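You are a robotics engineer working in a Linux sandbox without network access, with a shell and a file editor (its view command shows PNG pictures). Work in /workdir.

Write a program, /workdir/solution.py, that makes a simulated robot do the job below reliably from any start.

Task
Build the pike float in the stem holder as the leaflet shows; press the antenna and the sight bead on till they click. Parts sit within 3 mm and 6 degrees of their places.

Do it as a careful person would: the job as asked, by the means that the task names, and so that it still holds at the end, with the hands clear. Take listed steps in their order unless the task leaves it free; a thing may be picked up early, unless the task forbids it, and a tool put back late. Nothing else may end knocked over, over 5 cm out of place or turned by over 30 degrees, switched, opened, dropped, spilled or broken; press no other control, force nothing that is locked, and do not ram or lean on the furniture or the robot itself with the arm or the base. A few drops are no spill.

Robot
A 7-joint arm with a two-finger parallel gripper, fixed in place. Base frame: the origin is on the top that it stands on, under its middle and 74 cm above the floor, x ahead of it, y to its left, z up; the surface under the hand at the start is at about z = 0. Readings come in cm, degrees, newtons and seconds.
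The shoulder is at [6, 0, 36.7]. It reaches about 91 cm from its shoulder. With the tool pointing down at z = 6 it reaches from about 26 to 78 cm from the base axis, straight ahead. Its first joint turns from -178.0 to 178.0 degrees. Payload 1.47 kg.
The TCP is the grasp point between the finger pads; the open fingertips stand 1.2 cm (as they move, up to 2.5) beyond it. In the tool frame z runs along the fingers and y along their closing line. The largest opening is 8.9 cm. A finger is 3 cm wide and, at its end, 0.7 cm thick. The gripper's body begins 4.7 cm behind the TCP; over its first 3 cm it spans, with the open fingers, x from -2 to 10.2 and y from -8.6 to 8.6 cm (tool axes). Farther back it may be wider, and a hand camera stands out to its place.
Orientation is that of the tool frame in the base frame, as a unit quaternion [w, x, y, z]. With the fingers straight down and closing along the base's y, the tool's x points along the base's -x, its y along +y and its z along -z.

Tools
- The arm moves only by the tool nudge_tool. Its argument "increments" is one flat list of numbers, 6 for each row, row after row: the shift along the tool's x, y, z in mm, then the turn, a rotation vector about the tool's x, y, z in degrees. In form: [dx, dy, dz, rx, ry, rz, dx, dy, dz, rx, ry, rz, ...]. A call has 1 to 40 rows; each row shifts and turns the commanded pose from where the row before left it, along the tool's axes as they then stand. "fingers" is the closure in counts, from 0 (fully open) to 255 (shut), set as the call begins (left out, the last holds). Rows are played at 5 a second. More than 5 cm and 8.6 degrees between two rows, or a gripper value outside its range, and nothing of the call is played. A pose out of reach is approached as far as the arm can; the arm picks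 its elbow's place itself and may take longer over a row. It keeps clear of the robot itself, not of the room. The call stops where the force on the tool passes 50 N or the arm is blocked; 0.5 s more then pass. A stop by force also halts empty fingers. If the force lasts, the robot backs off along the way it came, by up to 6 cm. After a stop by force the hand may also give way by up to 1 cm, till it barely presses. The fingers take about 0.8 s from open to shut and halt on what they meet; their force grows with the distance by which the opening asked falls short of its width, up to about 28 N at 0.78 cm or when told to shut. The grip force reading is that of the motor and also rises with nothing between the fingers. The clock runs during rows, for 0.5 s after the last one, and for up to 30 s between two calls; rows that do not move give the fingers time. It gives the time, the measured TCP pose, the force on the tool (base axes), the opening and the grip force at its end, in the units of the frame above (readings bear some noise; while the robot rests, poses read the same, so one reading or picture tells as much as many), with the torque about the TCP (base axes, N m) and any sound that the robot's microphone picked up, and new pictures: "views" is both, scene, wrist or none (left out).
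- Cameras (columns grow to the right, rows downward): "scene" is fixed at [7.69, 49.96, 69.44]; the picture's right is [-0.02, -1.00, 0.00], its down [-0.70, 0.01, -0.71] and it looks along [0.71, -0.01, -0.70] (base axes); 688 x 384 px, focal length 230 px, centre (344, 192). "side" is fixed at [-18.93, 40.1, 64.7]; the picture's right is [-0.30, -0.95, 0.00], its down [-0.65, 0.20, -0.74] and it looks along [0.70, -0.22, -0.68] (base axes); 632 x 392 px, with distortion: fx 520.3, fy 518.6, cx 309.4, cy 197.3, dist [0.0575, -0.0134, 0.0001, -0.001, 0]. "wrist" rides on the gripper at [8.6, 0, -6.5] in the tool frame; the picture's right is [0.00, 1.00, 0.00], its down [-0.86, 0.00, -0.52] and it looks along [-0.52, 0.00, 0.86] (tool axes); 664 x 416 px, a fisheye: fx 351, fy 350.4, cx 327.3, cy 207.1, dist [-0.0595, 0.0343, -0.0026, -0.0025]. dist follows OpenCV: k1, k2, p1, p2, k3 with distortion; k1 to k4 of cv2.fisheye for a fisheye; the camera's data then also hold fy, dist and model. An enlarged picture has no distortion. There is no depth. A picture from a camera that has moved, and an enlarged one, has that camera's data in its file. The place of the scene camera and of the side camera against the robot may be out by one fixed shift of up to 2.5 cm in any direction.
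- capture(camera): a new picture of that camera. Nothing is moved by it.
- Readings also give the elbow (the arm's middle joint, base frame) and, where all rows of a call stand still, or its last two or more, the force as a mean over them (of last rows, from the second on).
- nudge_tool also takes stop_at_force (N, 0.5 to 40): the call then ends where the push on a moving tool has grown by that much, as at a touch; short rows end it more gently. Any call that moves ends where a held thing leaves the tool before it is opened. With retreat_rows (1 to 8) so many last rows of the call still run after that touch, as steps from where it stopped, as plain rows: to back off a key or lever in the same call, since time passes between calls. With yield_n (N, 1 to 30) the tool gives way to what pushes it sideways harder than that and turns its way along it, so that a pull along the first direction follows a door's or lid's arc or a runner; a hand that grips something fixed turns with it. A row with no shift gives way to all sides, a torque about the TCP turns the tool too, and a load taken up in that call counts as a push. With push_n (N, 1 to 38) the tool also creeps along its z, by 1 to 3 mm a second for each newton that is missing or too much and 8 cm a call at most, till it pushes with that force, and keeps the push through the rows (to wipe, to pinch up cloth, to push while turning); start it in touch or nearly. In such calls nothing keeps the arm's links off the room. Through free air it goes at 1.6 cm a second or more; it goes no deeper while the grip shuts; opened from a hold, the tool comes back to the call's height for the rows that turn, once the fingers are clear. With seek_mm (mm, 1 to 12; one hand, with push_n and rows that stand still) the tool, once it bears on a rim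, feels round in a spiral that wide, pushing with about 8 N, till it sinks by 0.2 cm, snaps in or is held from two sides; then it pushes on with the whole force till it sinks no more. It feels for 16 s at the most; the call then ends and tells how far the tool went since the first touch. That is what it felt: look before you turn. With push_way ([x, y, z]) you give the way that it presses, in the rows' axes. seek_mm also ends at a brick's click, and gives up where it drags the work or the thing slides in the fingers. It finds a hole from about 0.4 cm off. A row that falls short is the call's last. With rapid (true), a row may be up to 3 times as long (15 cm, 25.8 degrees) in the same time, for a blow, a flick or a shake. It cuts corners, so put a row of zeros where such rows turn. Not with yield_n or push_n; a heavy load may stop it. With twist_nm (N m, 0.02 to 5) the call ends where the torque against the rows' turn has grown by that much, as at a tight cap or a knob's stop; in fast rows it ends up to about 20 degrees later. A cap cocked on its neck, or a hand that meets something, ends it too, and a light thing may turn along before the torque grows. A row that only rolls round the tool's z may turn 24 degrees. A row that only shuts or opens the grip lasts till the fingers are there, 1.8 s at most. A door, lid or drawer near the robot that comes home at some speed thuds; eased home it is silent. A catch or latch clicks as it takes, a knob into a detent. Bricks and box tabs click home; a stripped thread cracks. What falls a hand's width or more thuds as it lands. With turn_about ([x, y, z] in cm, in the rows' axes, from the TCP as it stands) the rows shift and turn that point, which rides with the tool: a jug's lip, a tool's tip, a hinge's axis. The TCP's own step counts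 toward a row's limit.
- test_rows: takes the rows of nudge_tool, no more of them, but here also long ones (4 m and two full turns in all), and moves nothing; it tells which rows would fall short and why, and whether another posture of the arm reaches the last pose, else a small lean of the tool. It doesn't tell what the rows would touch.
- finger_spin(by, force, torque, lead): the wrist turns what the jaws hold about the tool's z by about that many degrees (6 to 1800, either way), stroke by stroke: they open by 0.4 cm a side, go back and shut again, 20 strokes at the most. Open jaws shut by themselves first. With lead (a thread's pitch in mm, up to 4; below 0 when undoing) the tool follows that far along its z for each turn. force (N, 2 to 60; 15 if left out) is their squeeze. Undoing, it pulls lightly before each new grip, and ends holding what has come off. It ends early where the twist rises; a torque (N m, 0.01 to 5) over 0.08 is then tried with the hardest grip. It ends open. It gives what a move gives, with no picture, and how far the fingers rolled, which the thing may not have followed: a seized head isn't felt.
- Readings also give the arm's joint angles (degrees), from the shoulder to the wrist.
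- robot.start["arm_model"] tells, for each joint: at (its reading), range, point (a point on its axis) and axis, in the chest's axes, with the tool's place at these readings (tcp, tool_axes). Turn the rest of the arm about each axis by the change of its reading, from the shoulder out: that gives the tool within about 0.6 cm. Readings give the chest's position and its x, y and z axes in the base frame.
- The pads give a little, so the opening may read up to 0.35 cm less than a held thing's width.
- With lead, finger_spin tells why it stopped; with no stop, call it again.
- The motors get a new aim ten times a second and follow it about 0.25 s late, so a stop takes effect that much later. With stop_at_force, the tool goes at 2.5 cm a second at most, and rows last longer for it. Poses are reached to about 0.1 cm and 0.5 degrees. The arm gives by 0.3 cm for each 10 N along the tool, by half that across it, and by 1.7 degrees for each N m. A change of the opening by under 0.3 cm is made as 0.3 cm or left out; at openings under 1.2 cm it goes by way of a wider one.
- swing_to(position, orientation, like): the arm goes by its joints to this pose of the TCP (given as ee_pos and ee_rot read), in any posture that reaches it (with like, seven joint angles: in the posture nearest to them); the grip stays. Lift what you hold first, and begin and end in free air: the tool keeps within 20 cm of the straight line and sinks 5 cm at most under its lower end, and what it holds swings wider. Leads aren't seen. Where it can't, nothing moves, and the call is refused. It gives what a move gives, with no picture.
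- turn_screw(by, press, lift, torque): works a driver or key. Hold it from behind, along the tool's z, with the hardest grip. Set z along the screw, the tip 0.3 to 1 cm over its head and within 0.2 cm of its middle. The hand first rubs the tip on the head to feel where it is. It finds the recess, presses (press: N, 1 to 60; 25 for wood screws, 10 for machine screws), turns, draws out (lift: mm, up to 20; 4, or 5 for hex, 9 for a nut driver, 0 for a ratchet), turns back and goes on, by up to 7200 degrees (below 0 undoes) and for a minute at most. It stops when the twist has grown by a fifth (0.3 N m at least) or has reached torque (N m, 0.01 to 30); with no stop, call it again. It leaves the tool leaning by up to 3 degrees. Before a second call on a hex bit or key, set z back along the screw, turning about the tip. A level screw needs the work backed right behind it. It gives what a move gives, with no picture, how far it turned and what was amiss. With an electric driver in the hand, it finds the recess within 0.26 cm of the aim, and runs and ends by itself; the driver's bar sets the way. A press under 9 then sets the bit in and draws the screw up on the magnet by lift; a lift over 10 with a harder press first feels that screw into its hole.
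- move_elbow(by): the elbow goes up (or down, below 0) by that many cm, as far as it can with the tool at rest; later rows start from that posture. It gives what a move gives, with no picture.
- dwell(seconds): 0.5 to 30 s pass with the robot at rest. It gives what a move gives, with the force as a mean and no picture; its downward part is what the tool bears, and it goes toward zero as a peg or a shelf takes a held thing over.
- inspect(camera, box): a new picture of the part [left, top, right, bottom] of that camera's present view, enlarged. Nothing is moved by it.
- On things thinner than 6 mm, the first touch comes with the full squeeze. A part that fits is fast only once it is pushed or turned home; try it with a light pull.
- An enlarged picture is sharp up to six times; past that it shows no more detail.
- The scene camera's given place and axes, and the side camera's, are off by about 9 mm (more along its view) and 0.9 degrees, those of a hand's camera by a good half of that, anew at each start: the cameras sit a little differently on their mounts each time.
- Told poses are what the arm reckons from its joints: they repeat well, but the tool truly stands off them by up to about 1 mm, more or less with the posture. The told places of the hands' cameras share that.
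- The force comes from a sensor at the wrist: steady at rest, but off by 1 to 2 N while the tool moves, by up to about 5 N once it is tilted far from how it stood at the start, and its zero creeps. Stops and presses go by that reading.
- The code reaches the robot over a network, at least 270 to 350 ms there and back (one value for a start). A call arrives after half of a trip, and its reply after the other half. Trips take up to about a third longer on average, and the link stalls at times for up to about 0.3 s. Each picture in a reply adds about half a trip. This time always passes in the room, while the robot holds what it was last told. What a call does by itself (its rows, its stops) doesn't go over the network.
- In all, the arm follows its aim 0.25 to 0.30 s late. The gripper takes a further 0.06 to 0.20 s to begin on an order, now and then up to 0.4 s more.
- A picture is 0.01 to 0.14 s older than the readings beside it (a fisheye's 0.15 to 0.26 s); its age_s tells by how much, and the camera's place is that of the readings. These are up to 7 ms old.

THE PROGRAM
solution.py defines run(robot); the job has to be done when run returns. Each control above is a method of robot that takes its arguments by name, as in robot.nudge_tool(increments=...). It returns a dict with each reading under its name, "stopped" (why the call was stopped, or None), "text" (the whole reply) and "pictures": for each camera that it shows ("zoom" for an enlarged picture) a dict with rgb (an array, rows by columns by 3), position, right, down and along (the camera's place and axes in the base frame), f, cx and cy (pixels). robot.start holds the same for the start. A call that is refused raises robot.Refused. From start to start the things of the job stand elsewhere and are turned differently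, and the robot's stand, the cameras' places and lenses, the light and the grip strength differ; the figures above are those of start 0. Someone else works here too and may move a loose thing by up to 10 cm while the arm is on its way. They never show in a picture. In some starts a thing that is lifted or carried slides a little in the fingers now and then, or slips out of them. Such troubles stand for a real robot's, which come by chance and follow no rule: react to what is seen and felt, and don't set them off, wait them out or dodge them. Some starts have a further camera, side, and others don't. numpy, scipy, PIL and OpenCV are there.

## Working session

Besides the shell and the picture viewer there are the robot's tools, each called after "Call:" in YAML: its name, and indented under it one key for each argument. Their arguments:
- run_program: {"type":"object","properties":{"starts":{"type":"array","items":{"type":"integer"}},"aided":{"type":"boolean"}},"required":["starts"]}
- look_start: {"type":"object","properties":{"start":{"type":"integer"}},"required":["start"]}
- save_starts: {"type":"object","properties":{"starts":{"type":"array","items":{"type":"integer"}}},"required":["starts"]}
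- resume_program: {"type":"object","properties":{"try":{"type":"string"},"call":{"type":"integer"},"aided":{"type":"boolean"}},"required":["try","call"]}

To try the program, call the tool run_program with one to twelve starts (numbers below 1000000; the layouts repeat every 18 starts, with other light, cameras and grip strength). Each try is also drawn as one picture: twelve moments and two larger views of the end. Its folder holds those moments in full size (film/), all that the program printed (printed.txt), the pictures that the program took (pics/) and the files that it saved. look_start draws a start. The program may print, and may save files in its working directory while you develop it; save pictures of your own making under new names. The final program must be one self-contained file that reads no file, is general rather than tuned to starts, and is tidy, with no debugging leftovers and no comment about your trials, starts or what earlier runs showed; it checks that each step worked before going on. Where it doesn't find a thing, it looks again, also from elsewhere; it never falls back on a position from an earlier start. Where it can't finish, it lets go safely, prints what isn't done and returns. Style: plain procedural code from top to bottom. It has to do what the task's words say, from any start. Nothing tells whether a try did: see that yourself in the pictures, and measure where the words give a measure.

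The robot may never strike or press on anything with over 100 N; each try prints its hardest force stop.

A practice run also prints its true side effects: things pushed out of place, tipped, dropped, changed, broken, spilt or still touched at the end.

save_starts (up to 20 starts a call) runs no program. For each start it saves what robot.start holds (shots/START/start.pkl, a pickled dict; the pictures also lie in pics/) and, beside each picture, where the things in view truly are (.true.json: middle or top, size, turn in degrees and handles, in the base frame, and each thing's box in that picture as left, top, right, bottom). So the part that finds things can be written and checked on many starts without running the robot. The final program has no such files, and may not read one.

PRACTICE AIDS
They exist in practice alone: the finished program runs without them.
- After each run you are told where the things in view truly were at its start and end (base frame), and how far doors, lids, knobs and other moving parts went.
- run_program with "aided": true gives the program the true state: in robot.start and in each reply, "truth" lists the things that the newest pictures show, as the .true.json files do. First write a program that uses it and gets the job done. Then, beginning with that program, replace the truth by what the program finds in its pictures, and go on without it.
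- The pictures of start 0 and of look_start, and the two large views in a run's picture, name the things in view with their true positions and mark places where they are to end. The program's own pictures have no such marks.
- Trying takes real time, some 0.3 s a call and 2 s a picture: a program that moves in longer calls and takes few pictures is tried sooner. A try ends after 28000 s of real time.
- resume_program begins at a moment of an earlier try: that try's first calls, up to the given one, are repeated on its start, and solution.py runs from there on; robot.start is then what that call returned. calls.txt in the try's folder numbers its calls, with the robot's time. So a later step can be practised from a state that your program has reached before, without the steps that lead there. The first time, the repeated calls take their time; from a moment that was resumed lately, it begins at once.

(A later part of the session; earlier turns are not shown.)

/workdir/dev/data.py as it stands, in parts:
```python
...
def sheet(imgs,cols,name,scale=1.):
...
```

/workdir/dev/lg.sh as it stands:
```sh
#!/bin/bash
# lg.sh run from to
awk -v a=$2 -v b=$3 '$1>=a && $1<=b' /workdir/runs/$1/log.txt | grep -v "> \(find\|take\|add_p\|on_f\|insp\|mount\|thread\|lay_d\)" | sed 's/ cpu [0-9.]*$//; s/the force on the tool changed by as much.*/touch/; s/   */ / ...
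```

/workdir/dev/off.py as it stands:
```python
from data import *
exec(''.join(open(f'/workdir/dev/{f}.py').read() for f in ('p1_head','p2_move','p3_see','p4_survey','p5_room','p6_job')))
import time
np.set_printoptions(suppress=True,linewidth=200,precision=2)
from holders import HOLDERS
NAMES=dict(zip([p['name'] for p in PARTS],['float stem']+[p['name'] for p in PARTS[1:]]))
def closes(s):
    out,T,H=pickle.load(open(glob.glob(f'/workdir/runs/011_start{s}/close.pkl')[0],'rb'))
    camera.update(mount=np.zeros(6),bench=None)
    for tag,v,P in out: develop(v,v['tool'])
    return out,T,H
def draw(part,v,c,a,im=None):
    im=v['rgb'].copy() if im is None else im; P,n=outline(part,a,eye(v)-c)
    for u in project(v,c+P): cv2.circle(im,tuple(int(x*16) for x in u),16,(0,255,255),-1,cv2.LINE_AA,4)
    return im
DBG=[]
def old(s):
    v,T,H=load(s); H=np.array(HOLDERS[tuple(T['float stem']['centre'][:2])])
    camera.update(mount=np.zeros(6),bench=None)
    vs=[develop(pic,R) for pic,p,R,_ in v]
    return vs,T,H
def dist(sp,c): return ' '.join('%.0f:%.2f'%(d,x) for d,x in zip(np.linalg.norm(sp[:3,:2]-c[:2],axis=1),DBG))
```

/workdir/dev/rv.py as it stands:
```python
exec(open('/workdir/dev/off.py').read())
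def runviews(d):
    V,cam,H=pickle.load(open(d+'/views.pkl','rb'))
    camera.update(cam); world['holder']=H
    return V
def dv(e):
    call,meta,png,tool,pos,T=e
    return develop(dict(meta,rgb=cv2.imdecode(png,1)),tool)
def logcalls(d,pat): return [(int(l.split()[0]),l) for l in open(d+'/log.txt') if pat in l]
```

```bash
cd /workdir/dev; ./lg.sh 019_start2 575 790 200 | grep -v "capture" | awk '!/ - (nudge|swing)/ || /STOP.*left/ || /heard/' | cut -c1-210
```

```text
 579 1234.6 < match red sight bead ([75.38 22.37 1.11], [0. 0. 1.], 0.70) TRUE [75.3, 22.3, 1.0] tilt 0
 580 1237.7 < take ([-0.59 -0. 1.82], [ 0.21 -0. -0.98]) TRUE [75.3, 22.3, 4.9] tilt 0
 580 1237.7 inhand err [-0.06 0.03 0.14] tilt 0 est 0
 580 1237.7 < plan_mount red sight bead R(yaw -150 pitch -12.0) TRUE [75.3, 22.3, 4.9] tilt 0
 582 1242.7 - swing [57.75, 22.8, 30.96] F [-0.3, 1.3, 0.0] op 0.0 STOP the held thing left the tool; the commanded pose is now the measured one ['heard: thud']
 583 1244.8 < mount False TRUE [39.4, 15.5, 0.9] tilt 142
 586 1250.0 > survey_again red sight bead 1
 602 1277.1 < match red sight bead ([39.34 15.34 0.9 ], [-0. 0. 1.], 0.87) TRUE [39.4, 15.5, 0.9] tilt 142
 602 1277.1 < map_bench (view, view, view, view, view, view) None 
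 602 1277.1 spots red sight bead ([39.38 15.63]) ([39.34 15.34 0.9 ], [-0. 0. 1.]) TRUE [39.4, 15.5, 0.9] tilt 142
 602 1277.1 < survey_again None TRUE [39.4, 15.5, 0.9] tilt 142
 608 1288.2 < match red sight bead ([39.42 15.45 1.23], [ 0. -0. 1.], 0.88) TRUE [39.4, 15.5, 0.9] tilt 142
 608 1288.2 < find ([39.42 15.45 1.23], [ 0. -0. 1.]) TRUE [39.4, 15.5, 0.9] tilt 142
 608 1288.2 < plan_grasp red sight bead (0.11, [39.42 15.45 2.71], R(yaw -100 pitch -0.0), 3.68, ([-0. 0. 1.49], [-0. 0. -1.]), False) TRUE [39.4, 15.5, 0.9] tilt 142
 612 1303.1 < match red sight bead ([39.4 15.41 1.23], [ 0. -0. 1.], 0.82) TRUE [39.4, 15.5, 0.9] tilt 142
 621 1316.7 < match red sight bead ([39.37 15.41 1.23], [ 0. -0. 1.], 0.46) TRUE [39.4, 15.4, 0.9] tilt 142
 622 1319.8 < take ([-0.1 -0. 1.42], [-0. 0. -1.]) TRUE [39.4, 15.4, 5.0] tilt 142
 622 1319.8 inhand err [-0. 0.02 0.27] tilt 142 est 0
 622 1319.8 < plan_mount red sight bead R(yaw -150 pitch 0.0) TRUE [39.4, 15.4, 5.0] tilt 142
 628 1332.2 < match lime antenna ([51.48 26.74 17.72], [-0. -0. 1.], 0.91) TRUE [51.5, 26.7, 17.7] tilt 0
 629 1332.2 < match red sight bead ([46.81 28.68 25.99], [ 0. -0. 1.], 0.47) TRUE [46.9, 28.7, 25.7] tilt 142
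 629 1332.2 < match red sight bead ([46.76 28.65 25.91], [ 0. -0. 1.], 0.50) TRUE [46.9, 28.7, 25.7] tilt 142
 629 1332.2 < inspect_held ([-0.1 -0. 1.42], [-0. 0. -1.]) TRUE [46.9, 28.7, 25.7] tilt 142
 629 1332.2 inhand err [0.05 0.01 0.29] tilt 142 est 0
 726 1462.4 < thread False TRUE [51.9, 26.6, 21.7] tilt 142
 726 1462.4 < mount False TRUE [51.9, 26.6, 21.7] tilt 142
 728 1467.4 - swing [56.54, 12.77, 28.93] F [0.4, -0.5, -0.3] op 0.0 STOP the held thing left the tool; the commanded pose is now the measured one ['heard: thud']
 732 1474.7 < lay_down None TRUE [48.8, 13.2, 1.0] tilt 0
 738 1481.0 < match red sight bead ([40.58 17.01 1.09], [ 0. -0. 1.], 0.00) TRUE [48.8, 13.2, 1.0] tilt 0
 738 1481.0 < find None TRUE [48.8, 13.2, 1.0] tilt 0
 744 1494.5 < match red sight bead ([52.09 25.56 20.81], [-0. -0. 1.], 0.00) TRUE [48.8, 13.2, 1.0] tilt 0
 744 1494.5 < on_float None TRUE [48.8, 13.2, 1.0] tilt 0
 744 1494.5 > survey_again red sight bead 3
 758 1518.1 < match red sight bead ([48.71 13.17 0.62], [0. 0. 1.], 0.84) TRUE [48.8, 13.2, 1.0] tilt 0
 758 1518.1 < map_bench (view, view, view, view, view, view) None 
 758 1518.1 spots red sight bead ([48.88 13.63]) ([48.71 13.17 0.62], [0. 0. 1.]) TRUE [48.8, 13.2, 1.0] tilt 0
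 758 1518.1 < survey_again None TRUE [48.8, 13.2, 1.0] tilt 0
 764 1528.4 < match red sight bead ([48.82 13.31 0.97], [0. 0. 1.], 0.92) TRUE [48.8, 13.2, 1.0] tilt 0
 764 1528.4 < find ([48.82 13.31 0.97], [0. 0. 1.]) TRUE [48.8, 13.2, 1.0] tilt 0
 764 1528.4 < plan_grasp red sight bead (0.01, [48.82 13.31 2.71], R(yaw -160 pitch -0.0), 3.68, ([0. 0. 1.74], [ 0. 0. -1.]), False) TRUE [48.8, 13.2, 1.0] tilt 0
 768 1544.5 < match red sight bead ([48.74 13.29 0.97], [0. 0. 1.], 0.88) TRUE [48.8, 13.2, 1.0] tilt 0
 773 1553.3 < match red sight bead ([48.75 13.32 0.97], [0. 0. 1.], 0.75) TRUE [48.8, 13.3, 1.0] tilt 0
 774 1556.4 < take ([-0.01 -0. 1.87], [ 0. 0. -1.]) TRUE [48.7, 13.2, 4.9] tilt 0
 774 1556.4 inhand err [-0.03 0.05 -0.03] tilt 0 est 0
 774 1556.4 < plan_mount red sight bead R(yaw -150 pitch -0.0) TRUE [48.7, 13.2, 4.9] tilt 0
 780 1566.7 < match lime antenna ([51.48 26.75 17.77], [-0.01 -0.01 1. ], 0.92) TRUE [51.5, 26.7, 17.7] tilt 0
 781 1566.7 < match red sight bead ([46.77 28.68 26.01], [ 0. -0. 1.], 0.77) TRUE [46.9, 28.7, 26.1] tilt 0
 781 1566.7 < match red sight bead ([46.8 28.69 26.04], [ 0.01 -0. 1. ], 0.76) TRUE [46.9, 28.7, 26.1] tilt 0
 781 1566.7 < inspect_held ([-0.01 -0. 1.87], [ 0. 0. -1.]) TRUE [46.9, 28.7, 26.1] tilt 0
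 781 1566.7 inhand err [ 0.03 0.02 -0.09] tilt 0 est 0
 787 1579.6 < thread True TRUE [51.5, 26.7, 20.8] tilt 0
```

```bash
cd /workdir/dev; python3 - <<'EOF'
exec(open('/workdir/dev/rv.py').read())
V=runviews('/workdir/runs/019_start2')
ims=[cv2.resize(cv2.imdecode(e[2],1),(450,450),interpolation=cv2.INTER_AREA) for e in V if e[0] in (605,608,612,761,764,768)]
print([(e[0],cv2.imdecode(e[2],1).shape) for e in V if 600<e[0]<615])
sheet(ims,3,'/workdir/dev/a.png')
EOF
```

```text
[(602, (416, 664, 3)), (604, (416, 664, 3)), (605, (664, 664, 3)), (607, (416, 664, 3)), (608, (664, 664, 3)), (612, (664, 664, 3))]
```

View /workdir/dev/a.png

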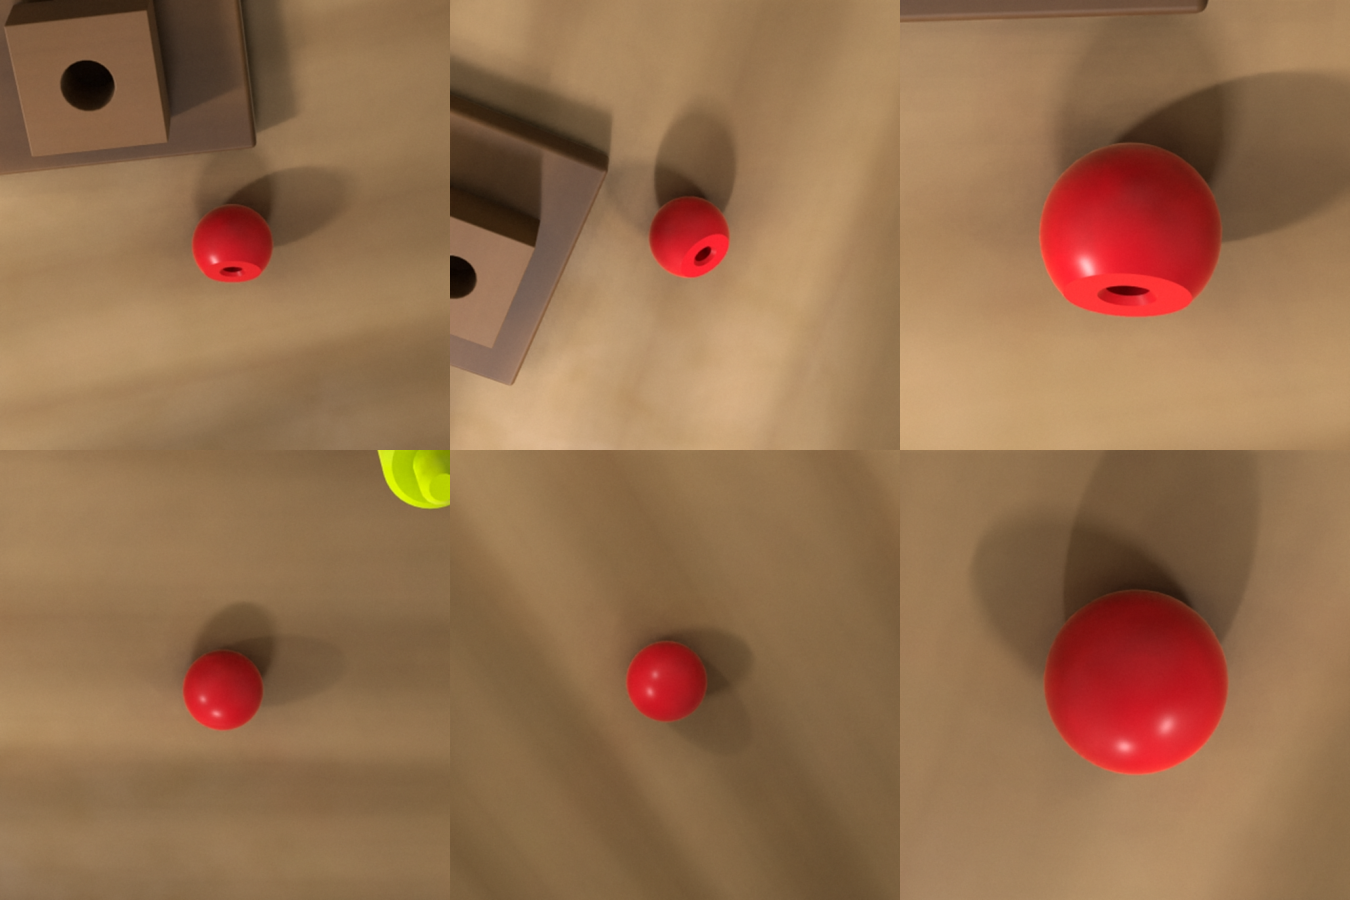

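```bash
cd /workdir/dev; ls; wc -l p*.py hook.py; cat p1_head.py p2_move.py
```

```text
a.png
a21.png
a22.png
b.png
bak1
collect.py
collect_full.py
core.py
data.py
holders.py
hook.py
leaf.png
lg.sh
lib0.py
m_antennal.png
m_bandb.png
m_beadr.png
m_bellyb.png
m_collarw.png
m_crowno.png
m_ringl.png
m_rings.png
m_stemf.png
mk.sh
mkx.sh
ms.py
o0.txt
o1.txt
o2.txt
off.py
p1_head.py
p2_move.py
p3_see.py
p4_survey.py
p5_room.py
p6_job.py
rv.py
sheet_scene0.png
sheet_scene1.png
sheet_side0.png
sheet_side1.png
sheet_wrist0.png
sheet_wrist1.png
stats.py
t1.py
t10.py
t11.py
t12.py
t13.py
t14.py
t2.py
t20.py
t21.py
t22.py
t23.py
t3.py
t4.py
t5.py
t6.py
t7.py
t8.py
t9.py
x0.py
x1.py
xx.py
  173 p1_head.py
  120 p2_move.py
  211 p3_see.py
  190 p4_survey.py
   84 p5_room.py
  342 p6_job.py
   87 hook.py
 1207 total
"""Builds the pike float in the stem holder, working from the wrist camera and the force sensor.

Lengths are in cm, angles in degrees, forces in N. A part's pose is its centre and its axis;
the axis is the direction that points up in the finished float.
"""
import cv2
import numpy as np
from scipy import ndimage
from scipy.optimize import least_squares
from scipy.spatial.transform import Rotation

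UP = np.array([0.0, 0.0, 1.0])
FULL_OPENING = 8.88
TRAVEL_HEIGHT = 29.0
WORK_RADIUS = 42.0  # the hand stays this near to the holder, clear of the room's furniture
HOLDER_TOP = 3.0
BOARD_TOP = 1.0
CELL = 0.25
MAP_CELLS = 384
LEVEL_SHIFT = [1, 1, 0.001, 0.01]  # a fit's play where the height and the axis are known
LEVELS = [0.3, 1.6, 3.6, 6.0, 9.0, 13.0]

# Ranges of log(red / green), log(blue / green) and log(brightness), each relative to the bench.
COLOURS = {
    "bench": [(-0.07, 0.07), (-0.16, 0.13), (-9, 9)],
    "dark wood": [(0.06, 0.28), (-0.28, 0.15), (-9, 9)],
    "balsa": [(0.0, 0.11), (-0.3, -0.04), (-0.35, 9)],
    "grey": [(-0.34, -0.09), (0.16, 0.55), (-9, 9)],
    "steel": [(-0.34, -0.09), (0.16, 0.55), (-0.25, 0.2)],
    "mirror": [(-0.055, 9), (-9, 0.1), (-9, 9)],
    "white": [(-0.34, -0.09), (0.16, 0.55), (0.12, 9)],
    "shaded white": [(-0.34, -0.055), (0.09, 0.55), (-9, 9)],
    "dark": [(-0.3, 0.08), (0.02, 0.55), (-9, -0.35)],
    "brass": [(0.0, 0.4), (-9, -0.35), (-9, 9)],
    "yellow": [(-0.22, 0.02), (-9, -0.28), (-9, 9)],
    "lime": [(-9, -0.2), (-9, -0.5), (-9, 9)],
    "orange": [(0.6, 9), (-9, 0.1), (-9, 9)],
    "red": [(0.6, 9), (0.15, 9), (-9, 9)],
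}


# ---------------------------------------------------------------- the parts

def turned_shape(profile, **facts):
    """A round shape. Its profile lists (radius, height, colour of the surface from there on)."""
    points = np.array([point[:2] for point in profile], float)
    paints = [point[2] for point in profile[:-1]]
    height = points[:, 1].max()
    slopes = np.diff(points, axis=0)
    slopes /= np.linalg.norm(slopes, axis=1)[:, None]
    creased = [slopes[i] @ slopes[i + 1] < 0.8 or paints[i] != paints[i + 1] for i in range(len(slopes) - 1)]
    return dict(profile=points - [0, height / 2], slopes=slopes, paints=paints, height=height,
                radius=points[:, 0].max(), creased=[points[0, 0] > 0, *creased, points[-1, 0] > 0.01], **facts)


def ring_profile(radius, height, face, side):
    return [(0.293, 0, face), (radius - 0.06, 0, None), (radius, 0.06, side), (radius, height - 0.06, None),
            (radius - 0.06, height, face), (0.293, height, None)]


# seat: the height of the part's underside in the float; grip: the height on the part where the
# fingers take it; tilts: the angles of its axis from the vertical at which it can rest;
# press: the height on the part where the fingertips press it home, and their opening.
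STEM = turned_shape(
    [(0, 0, "dark"), (0.6, 0, "dark"), (0.6, 2.7, "dark"), (0.24, 2.7, "dark"), (0.24, 14.9, "dark"),
     (0.12, 15.2, "dark"), (0, 15.2, None)],
    name="stem", colours=["dark"], seat=0.6, grip=11.2, tilts=[0, 91.6])
STEEL_RING = turned_shape(
    ring_profile(0.735, 0.9, "grey", "mirror"),
    name="small steel ring", colours=["steel"], seat=3.3, grip=0.45, tilts=[0, 90], reversible=True)
BRASS_RING = turned_shape(
    ring_profile(1.05, 0.9, "brass", "brass"),
    name="large brass ring", colours=["brass"], seat=4.2, grip=0.45, tilts=[0, 90], reversible=True)
BELLY = turned_shape(
    [(0.4, 0, "balsa"), (0.7, 0, "balsa"), (1.24, 0.8, "balsa"), (1.69, 1.6, "balsa"), (2.05, 2.4, "balsa"),
     (2.27, 3.3, "balsa"), (2.3, 4.08, None), (2.3, 4.2, "yellow"), (2.3, 4.8, "balsa"), (0.293, 4.8, None)],
    name="balsa belly", colours=["balsa", "yellow"], seat=5.1, grip=4.2, tilts=[0, 73, 180])
BAND = turned_shape(
    ring_profile(2.3, 0.9, "grey", None),
    name="black band", colours=["grey"], seat=9.9, grip=0.45, tilts=[0], reversible=True)
CROWN = turned_shape(
    [(r, z, "orange") for r, z in [(0.293, 0), (2.3, 0), (2.3, 0.53), (2.27, 1.23), (2.18, 1.69), (2.02, 2.07),
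                                   (1.81, 2.38), (1.54, 2.62), (1.21, 2.81), (0.81, 2.93), (0.293, 2.98)]],
    name="orange crown", colours=["orange"], seat=10.8, grip=0.7, tilts=[0, 180])
COLLAR = turned_shape(
    ring_profile(0.7, 1.0, "white", "shaded white"),
    name="white collar", colours=["white"], seat=13.8, grip=0.5, tilts=[0, 90], reversible=True)
ANTENNA = turned_shape(
    [(0.26, 0, "lime"), (0.6, 0, "lime"), (0.6, 2.18, None), (0.6, 2.66, "lime"), (0.6, 4.69, "lime"),
     (0.54, 4.75, "lime"), (0.245, 4.75, "lime"), (0.245, 5.45, "lime"), (0.165, 5.6, "lime"), (0, 5.6, None)],
    name="lime antenna", colours=["lime"], seat=14.9, grip=3.6, tilts=[0, 90], press=(4.75, 0.8))
BEAD = turned_shape(
    [(0.26, 0, "red")] + [(1.145 * np.cos(a), 0.87 + 1.145 * np.sin(a), "red")
                          for a in np.linspace(-np.arcsin(0.87 / 1.145), np.pi / 2, 14)],
    name="red sight bead", colours=["red"], seat=19.7, grip=0.87, tilts=[0, 180], press=(2.0, 0.0))
PARTS = [STEM, STEEL_RING, BRASS_RING, BELLY, BAND, CROWN, COLLAR, ANTENNA, BEAD]
SPACER = turned_shape([(0.4, 0, None), (1.0, 0, "dark"), (1.0, 1.0, "grey"), (0.4, 1.0, None)], tilts=[0])
LOOKALIKES = [STEEL_RING, COLLAR, SPACER]
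HOLE = turned_shape([(0.635, 0, None), (0.635, 0.01, None)])
STEM_TIP = turned_shape([(0.24, 0, "dark"), (0.24, 0.6, "dark"), (0.12, 0.9, "dark"), (0, 0.9, None)])
STEM_TIP["creased"][0] = False

now = {}      # the latest readings
arm = {}      # the arm's joint axes
camera = {}   # the wrist camera's lens, its mount and the bench's colour in its pictures
world = {}    # the holder's place, the survey pictures, the obstacles and the parts' poses


# ---------------------------------------------------------------- geometry

def unit(vectors):
    return vectors / (np.linalg.norm(vectors, axis=-1, keepdims=True) + 1e-12)


def turn(degrees):
    """The rotation matrix of a rotation vector."""
    return Rotation.from_rotvec(np.radians(degrees)).as_matrix()


def heading(degrees):
    angle = np.radians(degrees)
    return np.stack([np.cos(angle), np.sin(angle), np.zeros_like(angle)], -1)


def bearing(vector):
    return np.degrees(np.arctan2(vector[1], vector[0]))


def wrapped(degrees):
    return (degrees + 180) % 360 - 180


def at_height(point, height):
    return np.array([point[0], point[1], height])


def level_distance(points, point):
    return np.linalg.norm((points - point)[..., :2], axis=-1)


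def tool_axes(yaw, pitch=0.0):
    """Fingers down and the camera looking towards yaw; pitch swings the fingers that way."""
    return turn([0, 0, yaw]) @ turn([0, -pitch, 0]) @ np.diag([-1.0, 1.0, -1.0])


def square_grid(half, count):
    x, y = np.meshgrid(*[np.linspace(-half, half, count)] * 2, indexing="ij")
    return np.stack([x, y, np.zeros_like(x)], -1)


def rest_height(part, axis):
    """How high the part's centre is above what it rests on."""
    radius, height = part["profile"].T
    return np.max(radius * np.hypot(axis[0], axis[1]) - height * axis[2])


def along(part, pose, height):
    """The point of a part's axis at this height above its underside."""
    return pose[0] + pose[1] * (height - part["height"] / 2)


def seated_pose(part):
    return at_height(world["holder"], part["seat"] + part["height"] / 2), UP


def grip_width(part):
    return 2 * np.interp(part["grip"] - part["height"] / 2, *part["profile"][1:-1, ::-1].T)


def extent(part):
    return np.hypot(part["radius"], part["height"] / 2)


# ---------------------------------------------------------------- moving

def note(reply):
    w, x, y, z = reply["ee_rot"]
    now.update(position=np.array(reply["ee_pos"]), axes=Rotation.from_quat([x, y, z, w]).as_matrix(),
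               opening=reply["opening"], force=np.array(reply["ft_force"]))
    if any(line.startswith("heard") and ("snap" in line or "click" in line) for line in reply["text"].split("\n")):
        now["clicked"] = True
    return not reply.get("stopped")


def learn_arm(start):
    model, chest = start["arm_model"], np.array(start["chest position"])
    arm.update(angles=np.array(model["at"]), limits=np.array(model["range"]), axes=unit(np.array(model["axis"])),
               points=np.array(model["point"]) + chest, tcp=np.array(model["tcp"]) + chest,
               tool=Rotation.from_matrix(np.array(model["tool_axes"]).T).as_matrix())
    arm["base"] = at_height(arm["points"][0], 0)


def forward(joints):
    """The tool's position and axes, and the joints' points and axes, at these joint angles."""
    rotation, shift, points, axes = np.eye(3), np.zeros(3), [], []
    for point, axis, swivel in zip(arm["points"], arm["axes"], turn(arm["axes"] * (joints - arm["angles"])[:, None])):
        points.append(rotation @ point + shift)
        axes.append(rotation @ axis)
        rotation = rotation @ swivel
        shift = points[-1] - rotation @ point
    return rotation @ arm["tcp"] + shift, rotation @ arm["tool"], np.array(points), np.array(axes)


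def posture(position, axes):
    """Joint angles that reach the pose with the elbow up, or None."""
    joints = np.array([bearing(position - arm["base"]), 10, 0, 100, 0, 70, 0])
    roll = forward(joints)[1].T @ axes
    joints[6] = bearing([roll[0, 0] + roll[1, 1], roll[1, 0] - roll[0, 1]])
    free = [0, 1, 3, 4, 5, 6]
    for _ in range(40):
        tcp, tool, points, joint_axes = forward(joints)
        error = np.r_[position - tcp, 30 * Rotation.from_matrix(axes @ tool.T).as_rotvec()]
        if np.linalg.norm(error) < 0.02:
            joints[6] = wrapped(joints[6])
            return joints if (abs(joints - arm["limits"].mean(1)) < np.ptp(arm["limits"], axis=1) / 2 - 5).all() else None
        jacobian = np.c_[np.cross(joint_axes, tcp - points), 30 * joint_axes].T[:, free]
        step = np.linalg.solve(jacobian.T @ jacobian + np.eye(6), jacobian.T @ error)
        joints[free] += np.degrees(step) * min(1, 0.4 / abs(step).max())
    return None


def roomy(position, axes):
    """The nearest place, outwards from the base, where the elbow is not folded tight, and its posture."""
    for distance in range(0, 25, 3):
        place = position + distance * unit(at_height(position - arm["base"], 0))
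        joints = posture(place, axes)
        if joints is not None and joints[3] < 152:
            return place, joints
    return position, None


def swing(robot, position, axes):
    """Travels through free air to a pose, backing off if it is stopped. Tells whether it got there."""
    start, _ = roomy(now["position"], now["axes"])
    end, joints = roomy(position, axes)
    if joints is None or level_distance(start, now["position"]) > 1 and not nudge(robot, start - now["position"]):
        return False
    x, y, z, w = Rotation.from_matrix(axes).as_quat().tolist()
    try:
        arrived = note(robot.swing_to(position=end.tolist(), orientation=[w, x, y, z], like=joints.tolist()))
    except robot.Refused:
        return False
    if not arrived:
        feel(robot, 3 * unit(start - now["position"]))
    return arrived and (level_distance(end, position) < 1 or nudge(robot, position - now["position"]))


def nudge(robot, shift, axes=None, step=4.0, **options):
    """Moves along a straight line, turning to the given axes. Tells whether it ran unstopped."""
    spin = np.zeros(3) if axes is None else Rotation.from_matrix(now["axes"].T @ axes).as_rotvec(degrees=True)
    count = int(np.clip(np.ceil(max(np.linalg.norm(shift) / step, np.linalg.norm(spin) / 6)), 1, 40))
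    rows = [np.r_[10 * shift @ now["axes"] @ turn(spin * i / count), spin] / count for i in range(count)]
    return note(robot.nudge_tool(increments=np.ravel(rows).tolist(), **options))


def bring(robot, point, target, tolerance=0.04):
    """Brings a point that rides with the tool to a target, correcting what the joints leave over."""
    for _ in range(5):
        miss = target - now["position"] - now["axes"] @ point
        if np.hypot(miss[0], miss[1]) < tolerance and abs(miss[2]) < 0.2 or not nudge(robot, miss):
            return


def feel(robot, shift, step=0.5):
    """Moves until the hand or its load touches something. Tells whether the way was free."""
    return nudge(robot, shift, step=step, stop_at_force=4)


def travel(robot, position, axes):
    """Goes up, across and carefully down to a pose."""
    rise(robot)
    above = at_height(position, max(position[2], TRAVEL_HEIGHT))
    return swing(robot, above, axes) and (above[2] - position[2] < 0.1 or feel(robot, position - now["position"]))


def rise(robot):
    if now["position"][2] < TRAVEL_HEIGHT - 1:
        nudge(robot, UP * (TRAVEL_HEIGHT - now["position"][2]))


def closure(width):
    return int(np.clip(round(255 * (1 - width / FULL_OPENING)), 0, 255))


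def set_fingers(robot, width):
    nudge(robot, np.zeros(3), fingers=closure(width))


def fingertip(width):
    """How far the fingertips stand beyond the TCP at this opening."""
    return np.interp(width, [0, 1.6, 3.3, 4.7, 6.8, FULL_OPENING], [2.46, 2.56, 2.52, 2.38, 1.96, 1.26])
```

```bash
cd /workdir/dev; cat p3_see.py p4_survey.py
```

```text
# ---------------------------------------------------------------- pictures

def learn_camera(start):
    lens = dict(start["pictures"]["wrist"])
    lens["position"] = (lens["position"] - now["position"]) @ now["axes"]
    for axis in ("right", "down", "along"):
        lens[axis] = lens[axis] @ now["axes"]
    camera.update(lens=lens, mount=np.zeros(6), bench=None)


def eye(view):
    return view["position"] + view["tool"] @ camera["mount"][:3]


def project(view, points):
    axes = np.array([view["right"], view["down"], view["along"]]) @ turn(view["tool"] @ camera["mount"][3:]).T
    x, y, z = np.tensordot(axes, points - eye(view), (1, -1))
    if view.get("model") == "fisheye":
        radius = np.hypot(x, y) + 1e-9
        angle = np.minimum(np.arctan2(radius, z), 1.4)
        scale = angle * np.polyval([*view["dist"][::-1], 1], angle ** 2) / radius
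    else:
        scale = 1 / np.maximum(z, 1e-3)
    return np.stack([view["f"] * x * scale + view["cx"], view.get("fy", view["f"]) * y * scale + view["cy"]], -1)


def sample(view, image, points):
    """The image's values at a two-dimensional array of points; NaN where they are out of view."""
    pixels = project(view, points).astype(np.float32)
    return cv2.remap(image, pixels, None, cv2.INTER_LINEAR, borderValue=(np.nan,) * 4)


def pixel_size(view, point):
    return np.linalg.norm(point - eye(view)) / view["f"]


def blurred(image, sigma):
    return cv2.GaussianBlur(image.astype(np.float32), (0, 0), sigma)


def likeness(view, colour):
    """For each pixel, from 0 to 1, how well it has the named colour."""
    low, high = np.array(COLOURS[colour], np.float32).T
    margin = np.minimum(view["tint"] - low, high - view["tint"]) / np.float32([0.04, 0.08, 0.2])
    return np.clip(margin.min(2) + 0.5, 0, 1)


def develop(view, tool):
    """Adds a smoothed picture and its colours relative to the bench, which shadows hardly alter."""
    wide = view.get("model") == "fisheye"
    view.update(tool=tool, smooth=blurred(view["rgb"], 0.8 if wide else 1.5))
    red, green, blue = np.moveaxis(np.log(view["smooth"] + 6), 2, 0)
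    tint = view["tint"] = np.dstack([red - green, blue - green, green])
    if camera["bench"] is None:
        wooden = (abs(tint[..., 0] - 0.27) < 0.2) & (abs(tint[..., 1] + 0.42) < 0.26)
        camera["bench"] = np.median(tint[wooden][:, :2], axis=0)
    tint[..., :2] -= camera["bench"]
    bench, box = likeness(view, "bench") + 1e-3, (31, 31) if wide else (301, 301)
    tint[..., 2] -= cv2.blur(green * bench, box) / cv2.blur(bench, box)
    if wide:
        rows, columns = np.indices(green.shape) / np.array(green.shape)[:, None, None]
        tint[(rows > 0.63) & (abs(columns - 0.5) > 0.15)] = np.nan  # the open fingers stand here
    return view


def capture(robot):
    return develop(robot.capture(camera="wrist")["pictures"]["wrist"], now["axes"])


def zoom(robot, point, reach):
    """An enlarged picture of what lies within reach of a point."""
    lens, local = dict(camera["lens"], tool=np.eye(3)), (point - now["position"]) @ now["axes"]
    size = np.array(lens["rgb"].shape[1::-1])
    half = int(np.clip(reach / pixel_size(lens, local), 56, size[1] // 2 - 1))
    middle = np.clip(project(lens, local), half, size - half).astype(int)
    box = np.r_[middle - half, middle + half].tolist()
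    return develop(robot.inspect(camera="wrist", box=box)["pictures"]["zoom"], now["axes"])


# ---------------------------------------------------------------- fitting shapes to pictures

def facing_frame(axis, sight):
    """Axes for a round shape: towards the camera, sideways and along the shape."""
    out = unit(sight - axis * (sight @ axis) + 1e-6 * np.roll(axis, 1))
    return np.array([out, np.cross(axis, out), axis])


def outline(shape, axis, sight):
    """Points, from the shape's centre, on the edges that a camera at sight sees, and their normals."""
    frame, profile, slopes = facing_frame(axis, sight), shape["profile"], shape["slopes"]
    far, _, high = frame @ sight
    spacing = max(shape["radius"], shape["height"] / 4) / 9
    points, tangents = [], []
    for i, (radius, height) in enumerate(profile):
        circle = heading(np.linspace(0, 360, int(np.clip(6 * radius / spacing, 16, 48)), endpoint=False))
        beside = slopes[max(i - 1, 0):i + 1, :, None]
        seen = beside[:, 1] * (far * circle[:, 0] - radius) > beside[:, 0] * (high - height)
        circle = circle[seen.any(0) & (shape["creased"][i] | ~seen.all(0)) | (shape is HOLE)]
        points.append(radius * circle + height * UP)
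        tangents.append(np.cross(UP, circle))
    grazing = (profile[:-1, 0] + slopes[:, 0] * (high - profile[:-1, 1]) / (slopes[:, 1] + 1e-9)) / far
    for i in np.flatnonzero(abs(grazing) < 1):
        count = int(np.ceil(np.linalg.norm(profile[i + 1] - profile[i]) / spacing))
        line = np.linspace(profile[i], profile[i + 1], 2 * count + 1)[1::2]
        for side in heading(np.degrees(np.arccos(grazing[i])) * np.array([-1, 1])):
            points.append(line @ [side, UP])
            tangents.append(np.tile(slopes[i] @ [side, UP], (count, 1)))
    points, tangents = np.concatenate(points) @ frame, np.concatenate(tangents) @ frame
    return points, unit(np.cross(points - sight, tangents))


def surfaces(shape, axis, sight):
    """For each colour of the shape, points on it that face a camera at sight."""
    frame, circle, painted = facing_frame(axis, sight), heading(np.arange(0.0, 360, 24)), {}
    for i, paint in enumerate(shape["paints"]):
        start, end = shape["profile"][i:i + 2]
        normals = (circle * shape["slopes"][i, 1] - UP * shape["slopes"][i, 0]) @ frame
        for radius, height in np.linspace(start, end, 2 * int(np.linalg.norm(end - start)) + 3)[1::2] if paint else []:
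            points = (circle * radius + UP * height) @ frame
            painted.setdefault(paint, []).extend(points[np.sum(unit(sight - points) * normals, 1) > 0.22])
    return {paint: np.array(points) for paint, points in painted.items() if points}


def nearest_edges(view, points, normals, window):
    """How far along each normal the picture has an edge, and how clear that edge is (0 to 1)."""
    pixel = pixel_size(view, points.mean(0))
    offsets = pixel * np.arange(-int(2.5 * window / pixel) - 3, int(2.5 * window / pixel) + 4)
    lines = sample(view, view["smooth"], points[:, None] + normals[:, None] * offsets[:, None])
    slope = np.nan_to_num(np.linalg.norm(np.gradient(lines, axis=1), axis=2))
    best = np.argmax((slope * np.exp(-0.5 * (offsets / window) ** 2))[:, 1:-1], axis=1) + 1
    before, peak, after = (slope[np.arange(len(best)), best + i] for i in (-1, 0, 1))
    fraction = np.clip((before - after) / (2 * (before - 2 * peak + after) - 1e-9), -1, 1)
    return offsets[best] + pixel * fraction, peak / (peak + 2.5)


def refine(shape, views, centre, axis, reach, play):
    """Pulls a pose onto the pictures' edges; play is how far it may shift (x, y, z) and lean.

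    Returns the pose and the share of the outline that the pictures bear out.
    """
    first_centre, first_axis = centre, axis
    looseness = np.r_[play[:3], np.radians([play[3]] * 3)]
    finest = max(0.025, 0.8 * pixel_size(views[0], centre))
    for window in np.r_[np.geomspace(max(reach, finest), finest, 10), finest, finest]:
        rows = [np.diag(2 * window / looseness)]
        gaps = [rows[0] @ np.r_[first_centre - centre, np.cross(axis, first_axis)]]
        support = []
        for view in views:
            points, normals = outline(shape, axis, eye(view) - centre)
            gap, clear = nearest_edges(view, centre + points, normals, window)
            weight = clear / np.sqrt(1 + (gap / window) ** 2)
            rows.append(np.c_[normals, np.cross(points, normals)] * weight[:, None])
            gaps.append(gap * weight)
            support.append(np.mean(weight > 0.4))
        step = np.linalg.lstsq(np.vstack(rows), np.concatenate(gaps), rcond=None)[0]
        centre, axis = centre + step[:3], turn(np.degrees(step[3:])) @ axis
    return centre, axis, np.mean(support)


def cue_maps(shape, view, sigma):
    """Pictures of where the view has edges and where it has each of the shape's colours."""
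    logarithm = np.log(blurred(view["rgb"], max(sigma, 1)) + 10)
    edges = max(sigma, 1) * np.linalg.norm(np.concatenate(np.gradient(logarithm, axis=(0, 1)), 2), axis=2)
    maps = {paint: blurred(likeness(view, paint), sigma) for paint in set(shape["paints"]) - {None}}
    return edges / (edges + 0.12), maps


def rate(shape, view, cues, centres, axis):
    """For each of the centres, how much edge lies on the outline and how well the colours agree."""
    def mean(image, points):
        return np.nan_to_num(sample(view, image, centres[:, None] + points)).mean(1)

    sight = eye(view) - centres.mean(0)
    painted = surfaces(shape, axis, sight)
    colours = [mean(cues[1][paint], points) for paint, points in painted.items()] or [np.ones(len(centres))]
    shares = [np.sqrt(len(points)) for points in painted.values()] or [1]
    return mean(cues[0], outline(shape, axis, sight)[0]), np.average(colours, 0, shares)


def match(shape, views, poses, offsets, play):
    """The best fit of a shape near any of the poses: its centre, its axis and a score from 0 to 1."""
    offsets = offsets.reshape(-1, 3)
    step = np.linalg.norm(offsets[1] - offsets[0])
    cues = [cue_maps(shape, view, 0.4 * step / pixel_size(view, poses[0][0])) for view in views]
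    trials = []
    for centre, axis in poses:
        edges, colours = np.mean([rate(shape, *seen, centre + offsets, axis) for seen in zip(views, cues)], axis=0)
        merit = edges * (colours + 0.3)
        trials.append((merit.max(), centre + offsets[merit.argmax()], axis))
    fits = []
    cues = [cue_maps(shape, view, 0.5) for view in views]
    for _, centre, axis in sorted(trials, key=lambda trial: -trial[0])[:4]:
        leaning = play if abs(axis[2]) > 0.99 or play is LEVEL_SHIFT else [*play[:3], max(play[3], 10)]
        centre, axis, support = refine(shape, views, centre, axis, step, leaning)
        colours = np.mean([rate(shape, *seen, centre[None], axis)[1] for seen in zip(views, cues)])
        fits.append((centre, axis, support * colours))
    return max(fits, key=lambda fit: fit[2])


def match_resting(part, views, spot):
    """Fits a part near a spot in each of the ways in which it can rest on the bench or on something flat."""
    axes = []
    for tilt in part["tilts"]:
        yaws = range(0, 180 if part.get("reversible") else 360, 5 if part is STEM else 20)
        axes += [np.sin(np.radians(tilt)) * heading(yaw) + np.cos(np.radians(tilt)) * UP
                 for yaw in (yaws if 0 < tilt < 180 else [0])]
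    poses = [(at_height(spot, floor + rest_height(part, axis)), axis) for axis in axes for floor in (0, BOARD_TOP)]
    offsets = square_grid(3.2, 19) if part is BELLY else square_grid(1.4, 15)
    return match(part, views, poses, offsets, [1, 1, 0.5, 0.3])


# ---------------------------------------------------------------- surveying the bench

def averaged(image, mask):
    return cv2.filter2D(np.nan_to_num(image), -1, np.float32(mask / mask.sum()))


def around(image, inner, outer):
    """The mean of a map over the ring between two radii around each cell."""
    cells = int(outer / CELL) + 1
    distance = np.linalg.norm(square_grid(cells * CELL, 2 * cells + 1), axis=2)
    return averaged(image, (distance >= inner) & (distance <= outer))


def peaks(score, grid, least):
    """The places of a map's distinct peaks, the highest first."""
    found = (score == ndimage.maximum_filter(score, int(4 / CELL))) & (score > max(least, 0.33 * score.max()))
    return grid[found][np.argsort(-score[found])]


def bench_grid(middle):
    return at_height(middle, 0) + square_grid(CELL * (MAP_CELLS - 1) / 2, MAP_CELLS)


def holder_spot(views):
    """The place that looks most like a small dark-wood block with a hole in it and grey tabs beside it."""
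    grid = bench_grid(np.mean([eye(view) + 25 * view["along"] for view in views], axis=0)) + UP * HOLDER_TOP
    total = count = 0
    for view in views:
        cues = np.dstack([likeness(view, "dark wood"), likeness(view, "grey"), view["tint"][..., 2]])
        wood, grey, light = np.moveaxis(sample(view, cues, grid), 2, 0)
        block = np.maximum(around(wood, 1.2, 2.7) - around(wood, 4.8, 6.0), 0) * (around(grey, 5.5, 7.0) < 0.3)
        hole = np.clip(around(light, 1.0, 2.0) - around(light, 0, 0.45), 0, 1)
        total += ndimage.maximum_filter(block * hole * np.clip(around(grey, 3.3, 5.2) / 0.1, 0.4, 1), 5)
        count += np.isfinite(wood)
    return peaks(blurred(total / (count + 0.5), 2), grid, 0.06)[:1]


def calibrate(views, spot):
    """Finds the holder's hole and the camera's true mount from pictures of the hole taken from all sides."""
    sightings = []
    for view in views:
        centre, _, score = match(HOLE, [view], [(spot, UP)], square_grid(2.0, 33), LEVEL_SHIFT)
        if score > 0.6:
            sightings.append((view, project(view, centre)))

    def misses(unknowns):
        camera["mount"], hole = unknowns[:6], at_height(unknowns[6:], HOLDER_TOP)
        gaps = [(project(view, hole) - pixel) * pixel_size(view, hole) / 0.02 for view, pixel in sightings]
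        return np.concatenate(gaps + [unknowns[:6] / 0.45])

    solution = least_squares(misses, np.r_[np.zeros(6), spot[:2]], loss="cauchy", f_scale=3).x
    if np.sum(abs(misses(solution)[:-6]) < 5) < 14:
        camera["mount"] = np.zeros(6)
        return None
    return at_height(solution[6:], HOLDER_TOP)


def carve(view):
    """Clears from the obstacle map all the space through which the view sees the bench."""
    bench = likeness(view, "bench")
    low = np.maximum(bench, likeness(view, "dark wood"))
    for solid, level in zip(world["solid"], LEVELS):
        solid &= ~(sample(view, low if level > HOLDER_TOP else bench, world["grid"] + UP * level) > 0.7)


def bulky_things(views):
    """Where something broad, like a leaning leaflet or a wall, hides the bench from most views."""
    wood = np.array([sample(view, np.maximum(likeness(view, "bench"), likeness(view, "dark wood")), world["grid"])
                     for view in views])
    hidden = blurred(np.nansum(wood, axis=0) / (np.isfinite(wood).sum(0) + 0.01), 1) < 0.6
    for operation, size in [(cv2.MORPH_OPEN, 3), (cv2.MORPH_CLOSE, 5), (cv2.MORPH_OPEN, 45), (cv2.MORPH_CLOSE, 45)]:
        hidden = cv2.morphologyEx(hidden.astype(np.uint8), operation, cv2.getStructuringElement(cv2.MORPH_ELLIPSE, (size, size)))
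    return hidden


def colour_maps(part, views, height):
    """For each view, maps of where it shows the part's colour, and where wood, at this height."""
    for view in views:
        colour = np.max([likeness(view, colour) for colour in part["colours"]], axis=0)
        wood = np.maximum(likeness(view, "bench"), likeness(view, "dark wood"))
        yield np.moveaxis(sample(view, np.dstack([colour, wood]), world["grid"] + UP * height), 2, 0)


def blob_map(part, views, radius, heights):
    """Where the views show, at these heights, a blob of the part's colour with wood around it."""
    total = count = 0
    for height in heights:
        for colour, wood in colour_maps(part, views, height):
            blob = around(colour, 0.3 * (radius > 0.65), radius) - around(colour, radius + 0.3, radius + 0.8)
            total += np.maximum(blob, 0) * around(wood, radius + 0.6, radius + 1.6) ** 2
            count += np.isfinite(colour)
    return total / (count + len(heights))


def rod_map(part, views):
    """Where the views show the part lying on the bench as a rod with wood on both sides."""
    maps = np.array(list(colour_maps(part, views, 0.5)))
    colour, wood = np.nansum(maps, axis=0) / (np.isfinite(maps).sum(0, dtype=np.float32) + 1)
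    best = 0
    for yaw in range(0, 180, 4):
        length, width, _ = np.moveaxis(square_grid(32 * CELL, 65) @ turn([0, 0, yaw]), 2, 0)
        rod, left, right = ((abs(length) < part["height"] / 2) & (abs(width - side) < 0.25) for side in (0, -1.2, 1.2))
        best = np.maximum(best, averaged(colour, rod) * averaged(wood, left) * averaged(wood, right))
    return best


def part_spots(part, views):
    """The places in the work area that look most like the part, standing or lying."""
    if part is STEM:
        scores = [blob_map(part, views, 0.25, [6, 9, 12, 15]), rod_map(part, views) - 0.3]
    elif part is ANTENNA:
        scores = [blob_map(part, views, part["radius"], [2, 4.5, 5.5]), rod_map(part, views) - 0.3]
    else:
        scores = [blob_map(part, views, part["radius"], [0.75 * part["height"]])]
    distance = level_distance(world["grid"], world["holder"])
    return peaks(blurred(np.max(scores, axis=0), 1) * (distance > 3.2) * (distance < WORK_RADIUS - 3), world["grid"], 0.04)


def map_bench(views):
    """Builds the obstacle map from survey pictures and notes where the loose parts seem to be."""
    world.update(grid=bench_grid(world["holder"]),
                 solid=np.ones((len(LEVELS), MAP_CELLS, MAP_CELLS), bool), spots={}, poses={})
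    world["bulky"] = bulky_things(views)
    for view in views:
        carve(view)
    for part in PARTS[world["built"]:]:
        spots = world["spots"][part["name"]] = part_spots(part, views)[:6]
        if len(spots):
            seeing = [view for view in views if np.isfinite(sample(view, view["tint"], spots[None, :1])).all()]
            nearest = sorted(seeing, key=lambda view: pixel_size(view, spots[0]))[:4]
            if nearest:
                world["poses"][part["name"]] = match_resting(part, nearest, spots[0])[:2]
    if "board" not in world and STEM["name"] in world["poses"] and ANTENNA["name"] in world["poses"]:
        world["board"] = [at_height(world["poses"][part["name"]][0], 0) for part in (STEM, ANTENNA)]


def tour(robot, middle, twist=0):
    """Takes the camera to places around a point, looking across it and outwards; yields at each."""
    rise(robot)
    for yaw, ahead, aside, pitch in [(45, -6, 9, 0), (135, -6, -9, 0), (225, -6, 9, 0), (315, -6, -9, 0),
                                     (315, 9, 0, -8), (225, 9, 0, -8), (135, 9, 0, -8), (45, 9, 0, -8)]:
        yaw += bearing(middle - arm["base"]) + twist
        position = at_height(middle + ahead * heading(yaw) + aside * heading(yaw + 90), TRAVEL_HEIGHT + 2)
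        if swing(robot, position, tool_axes(yaw, pitch)):
            yield


def study_holder(robot, spot):
    """Surveys the bench from around the holder and calibrates the camera on it. Tells whether it is the holder."""
    for _ in range(2):
        views, closeups = [], []
        for _ in tour(robot, spot):
            views.append(capture(robot))
            closeups.append(zoom(robot, spot, 4.5))
        spots = holder_spot(views) if views else []
        if not len(spots):
            return False
        spot, previous = spots[0], spot
        if np.linalg.norm(spot - previous) < 2.5:
            break
    for yaw in bearing(spot - arm["base"]) + np.array([45, 135, 225, 315]):
        if swing(robot, at_height(spot - 2 * heading(yaw), 21), tool_axes(yaw)):
            closeups.append(zoom(robot, spot, 4.5))
    world["holder"] = calibrate(closeups, spot)
    if world["holder"] is not None:
        map_bench(views)
    return world["holder"] is not None


def find_holder(robot):
    """Looks for the holder from high up, first ahead of the hand and then to either side."""
    azimuth = bearing(now["position"] - arm["base"])
    nudge(robot, at_height(arm["base"] + 32 * heading(azimuth), 40) - now["position"])
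    for direction in azimuth + np.array([0, 35, -35, 70, -70]):
        position = at_height(arm["base"] + 32 * heading(direction), 40)
        views = [capture(robot) for yaw in (45, -45) if swing(robot, position, tool_axes(direction + yaw))]
        if views and any(study_holder(robot, spot) for spot in holder_spot(views)):
            return True
    return False


def survey_again(robot, part, attempt):
    """Maps the bench anew, each time from other places, leaning towards where the part was last seen."""
    lean = world["poses"].get(part["name"], [world["holder"]])[0] - world["holder"]
    lean = unit(lean) * min(np.linalg.norm(lean), 8) if attempt % 2 == 0 else 6 * heading(130.0 * attempt)
    views = [capture(robot) for _ in tour(robot, world["holder"] + lean, 15 * (attempt % 3 - 1))]
    if views:
        map_bench(views)
```

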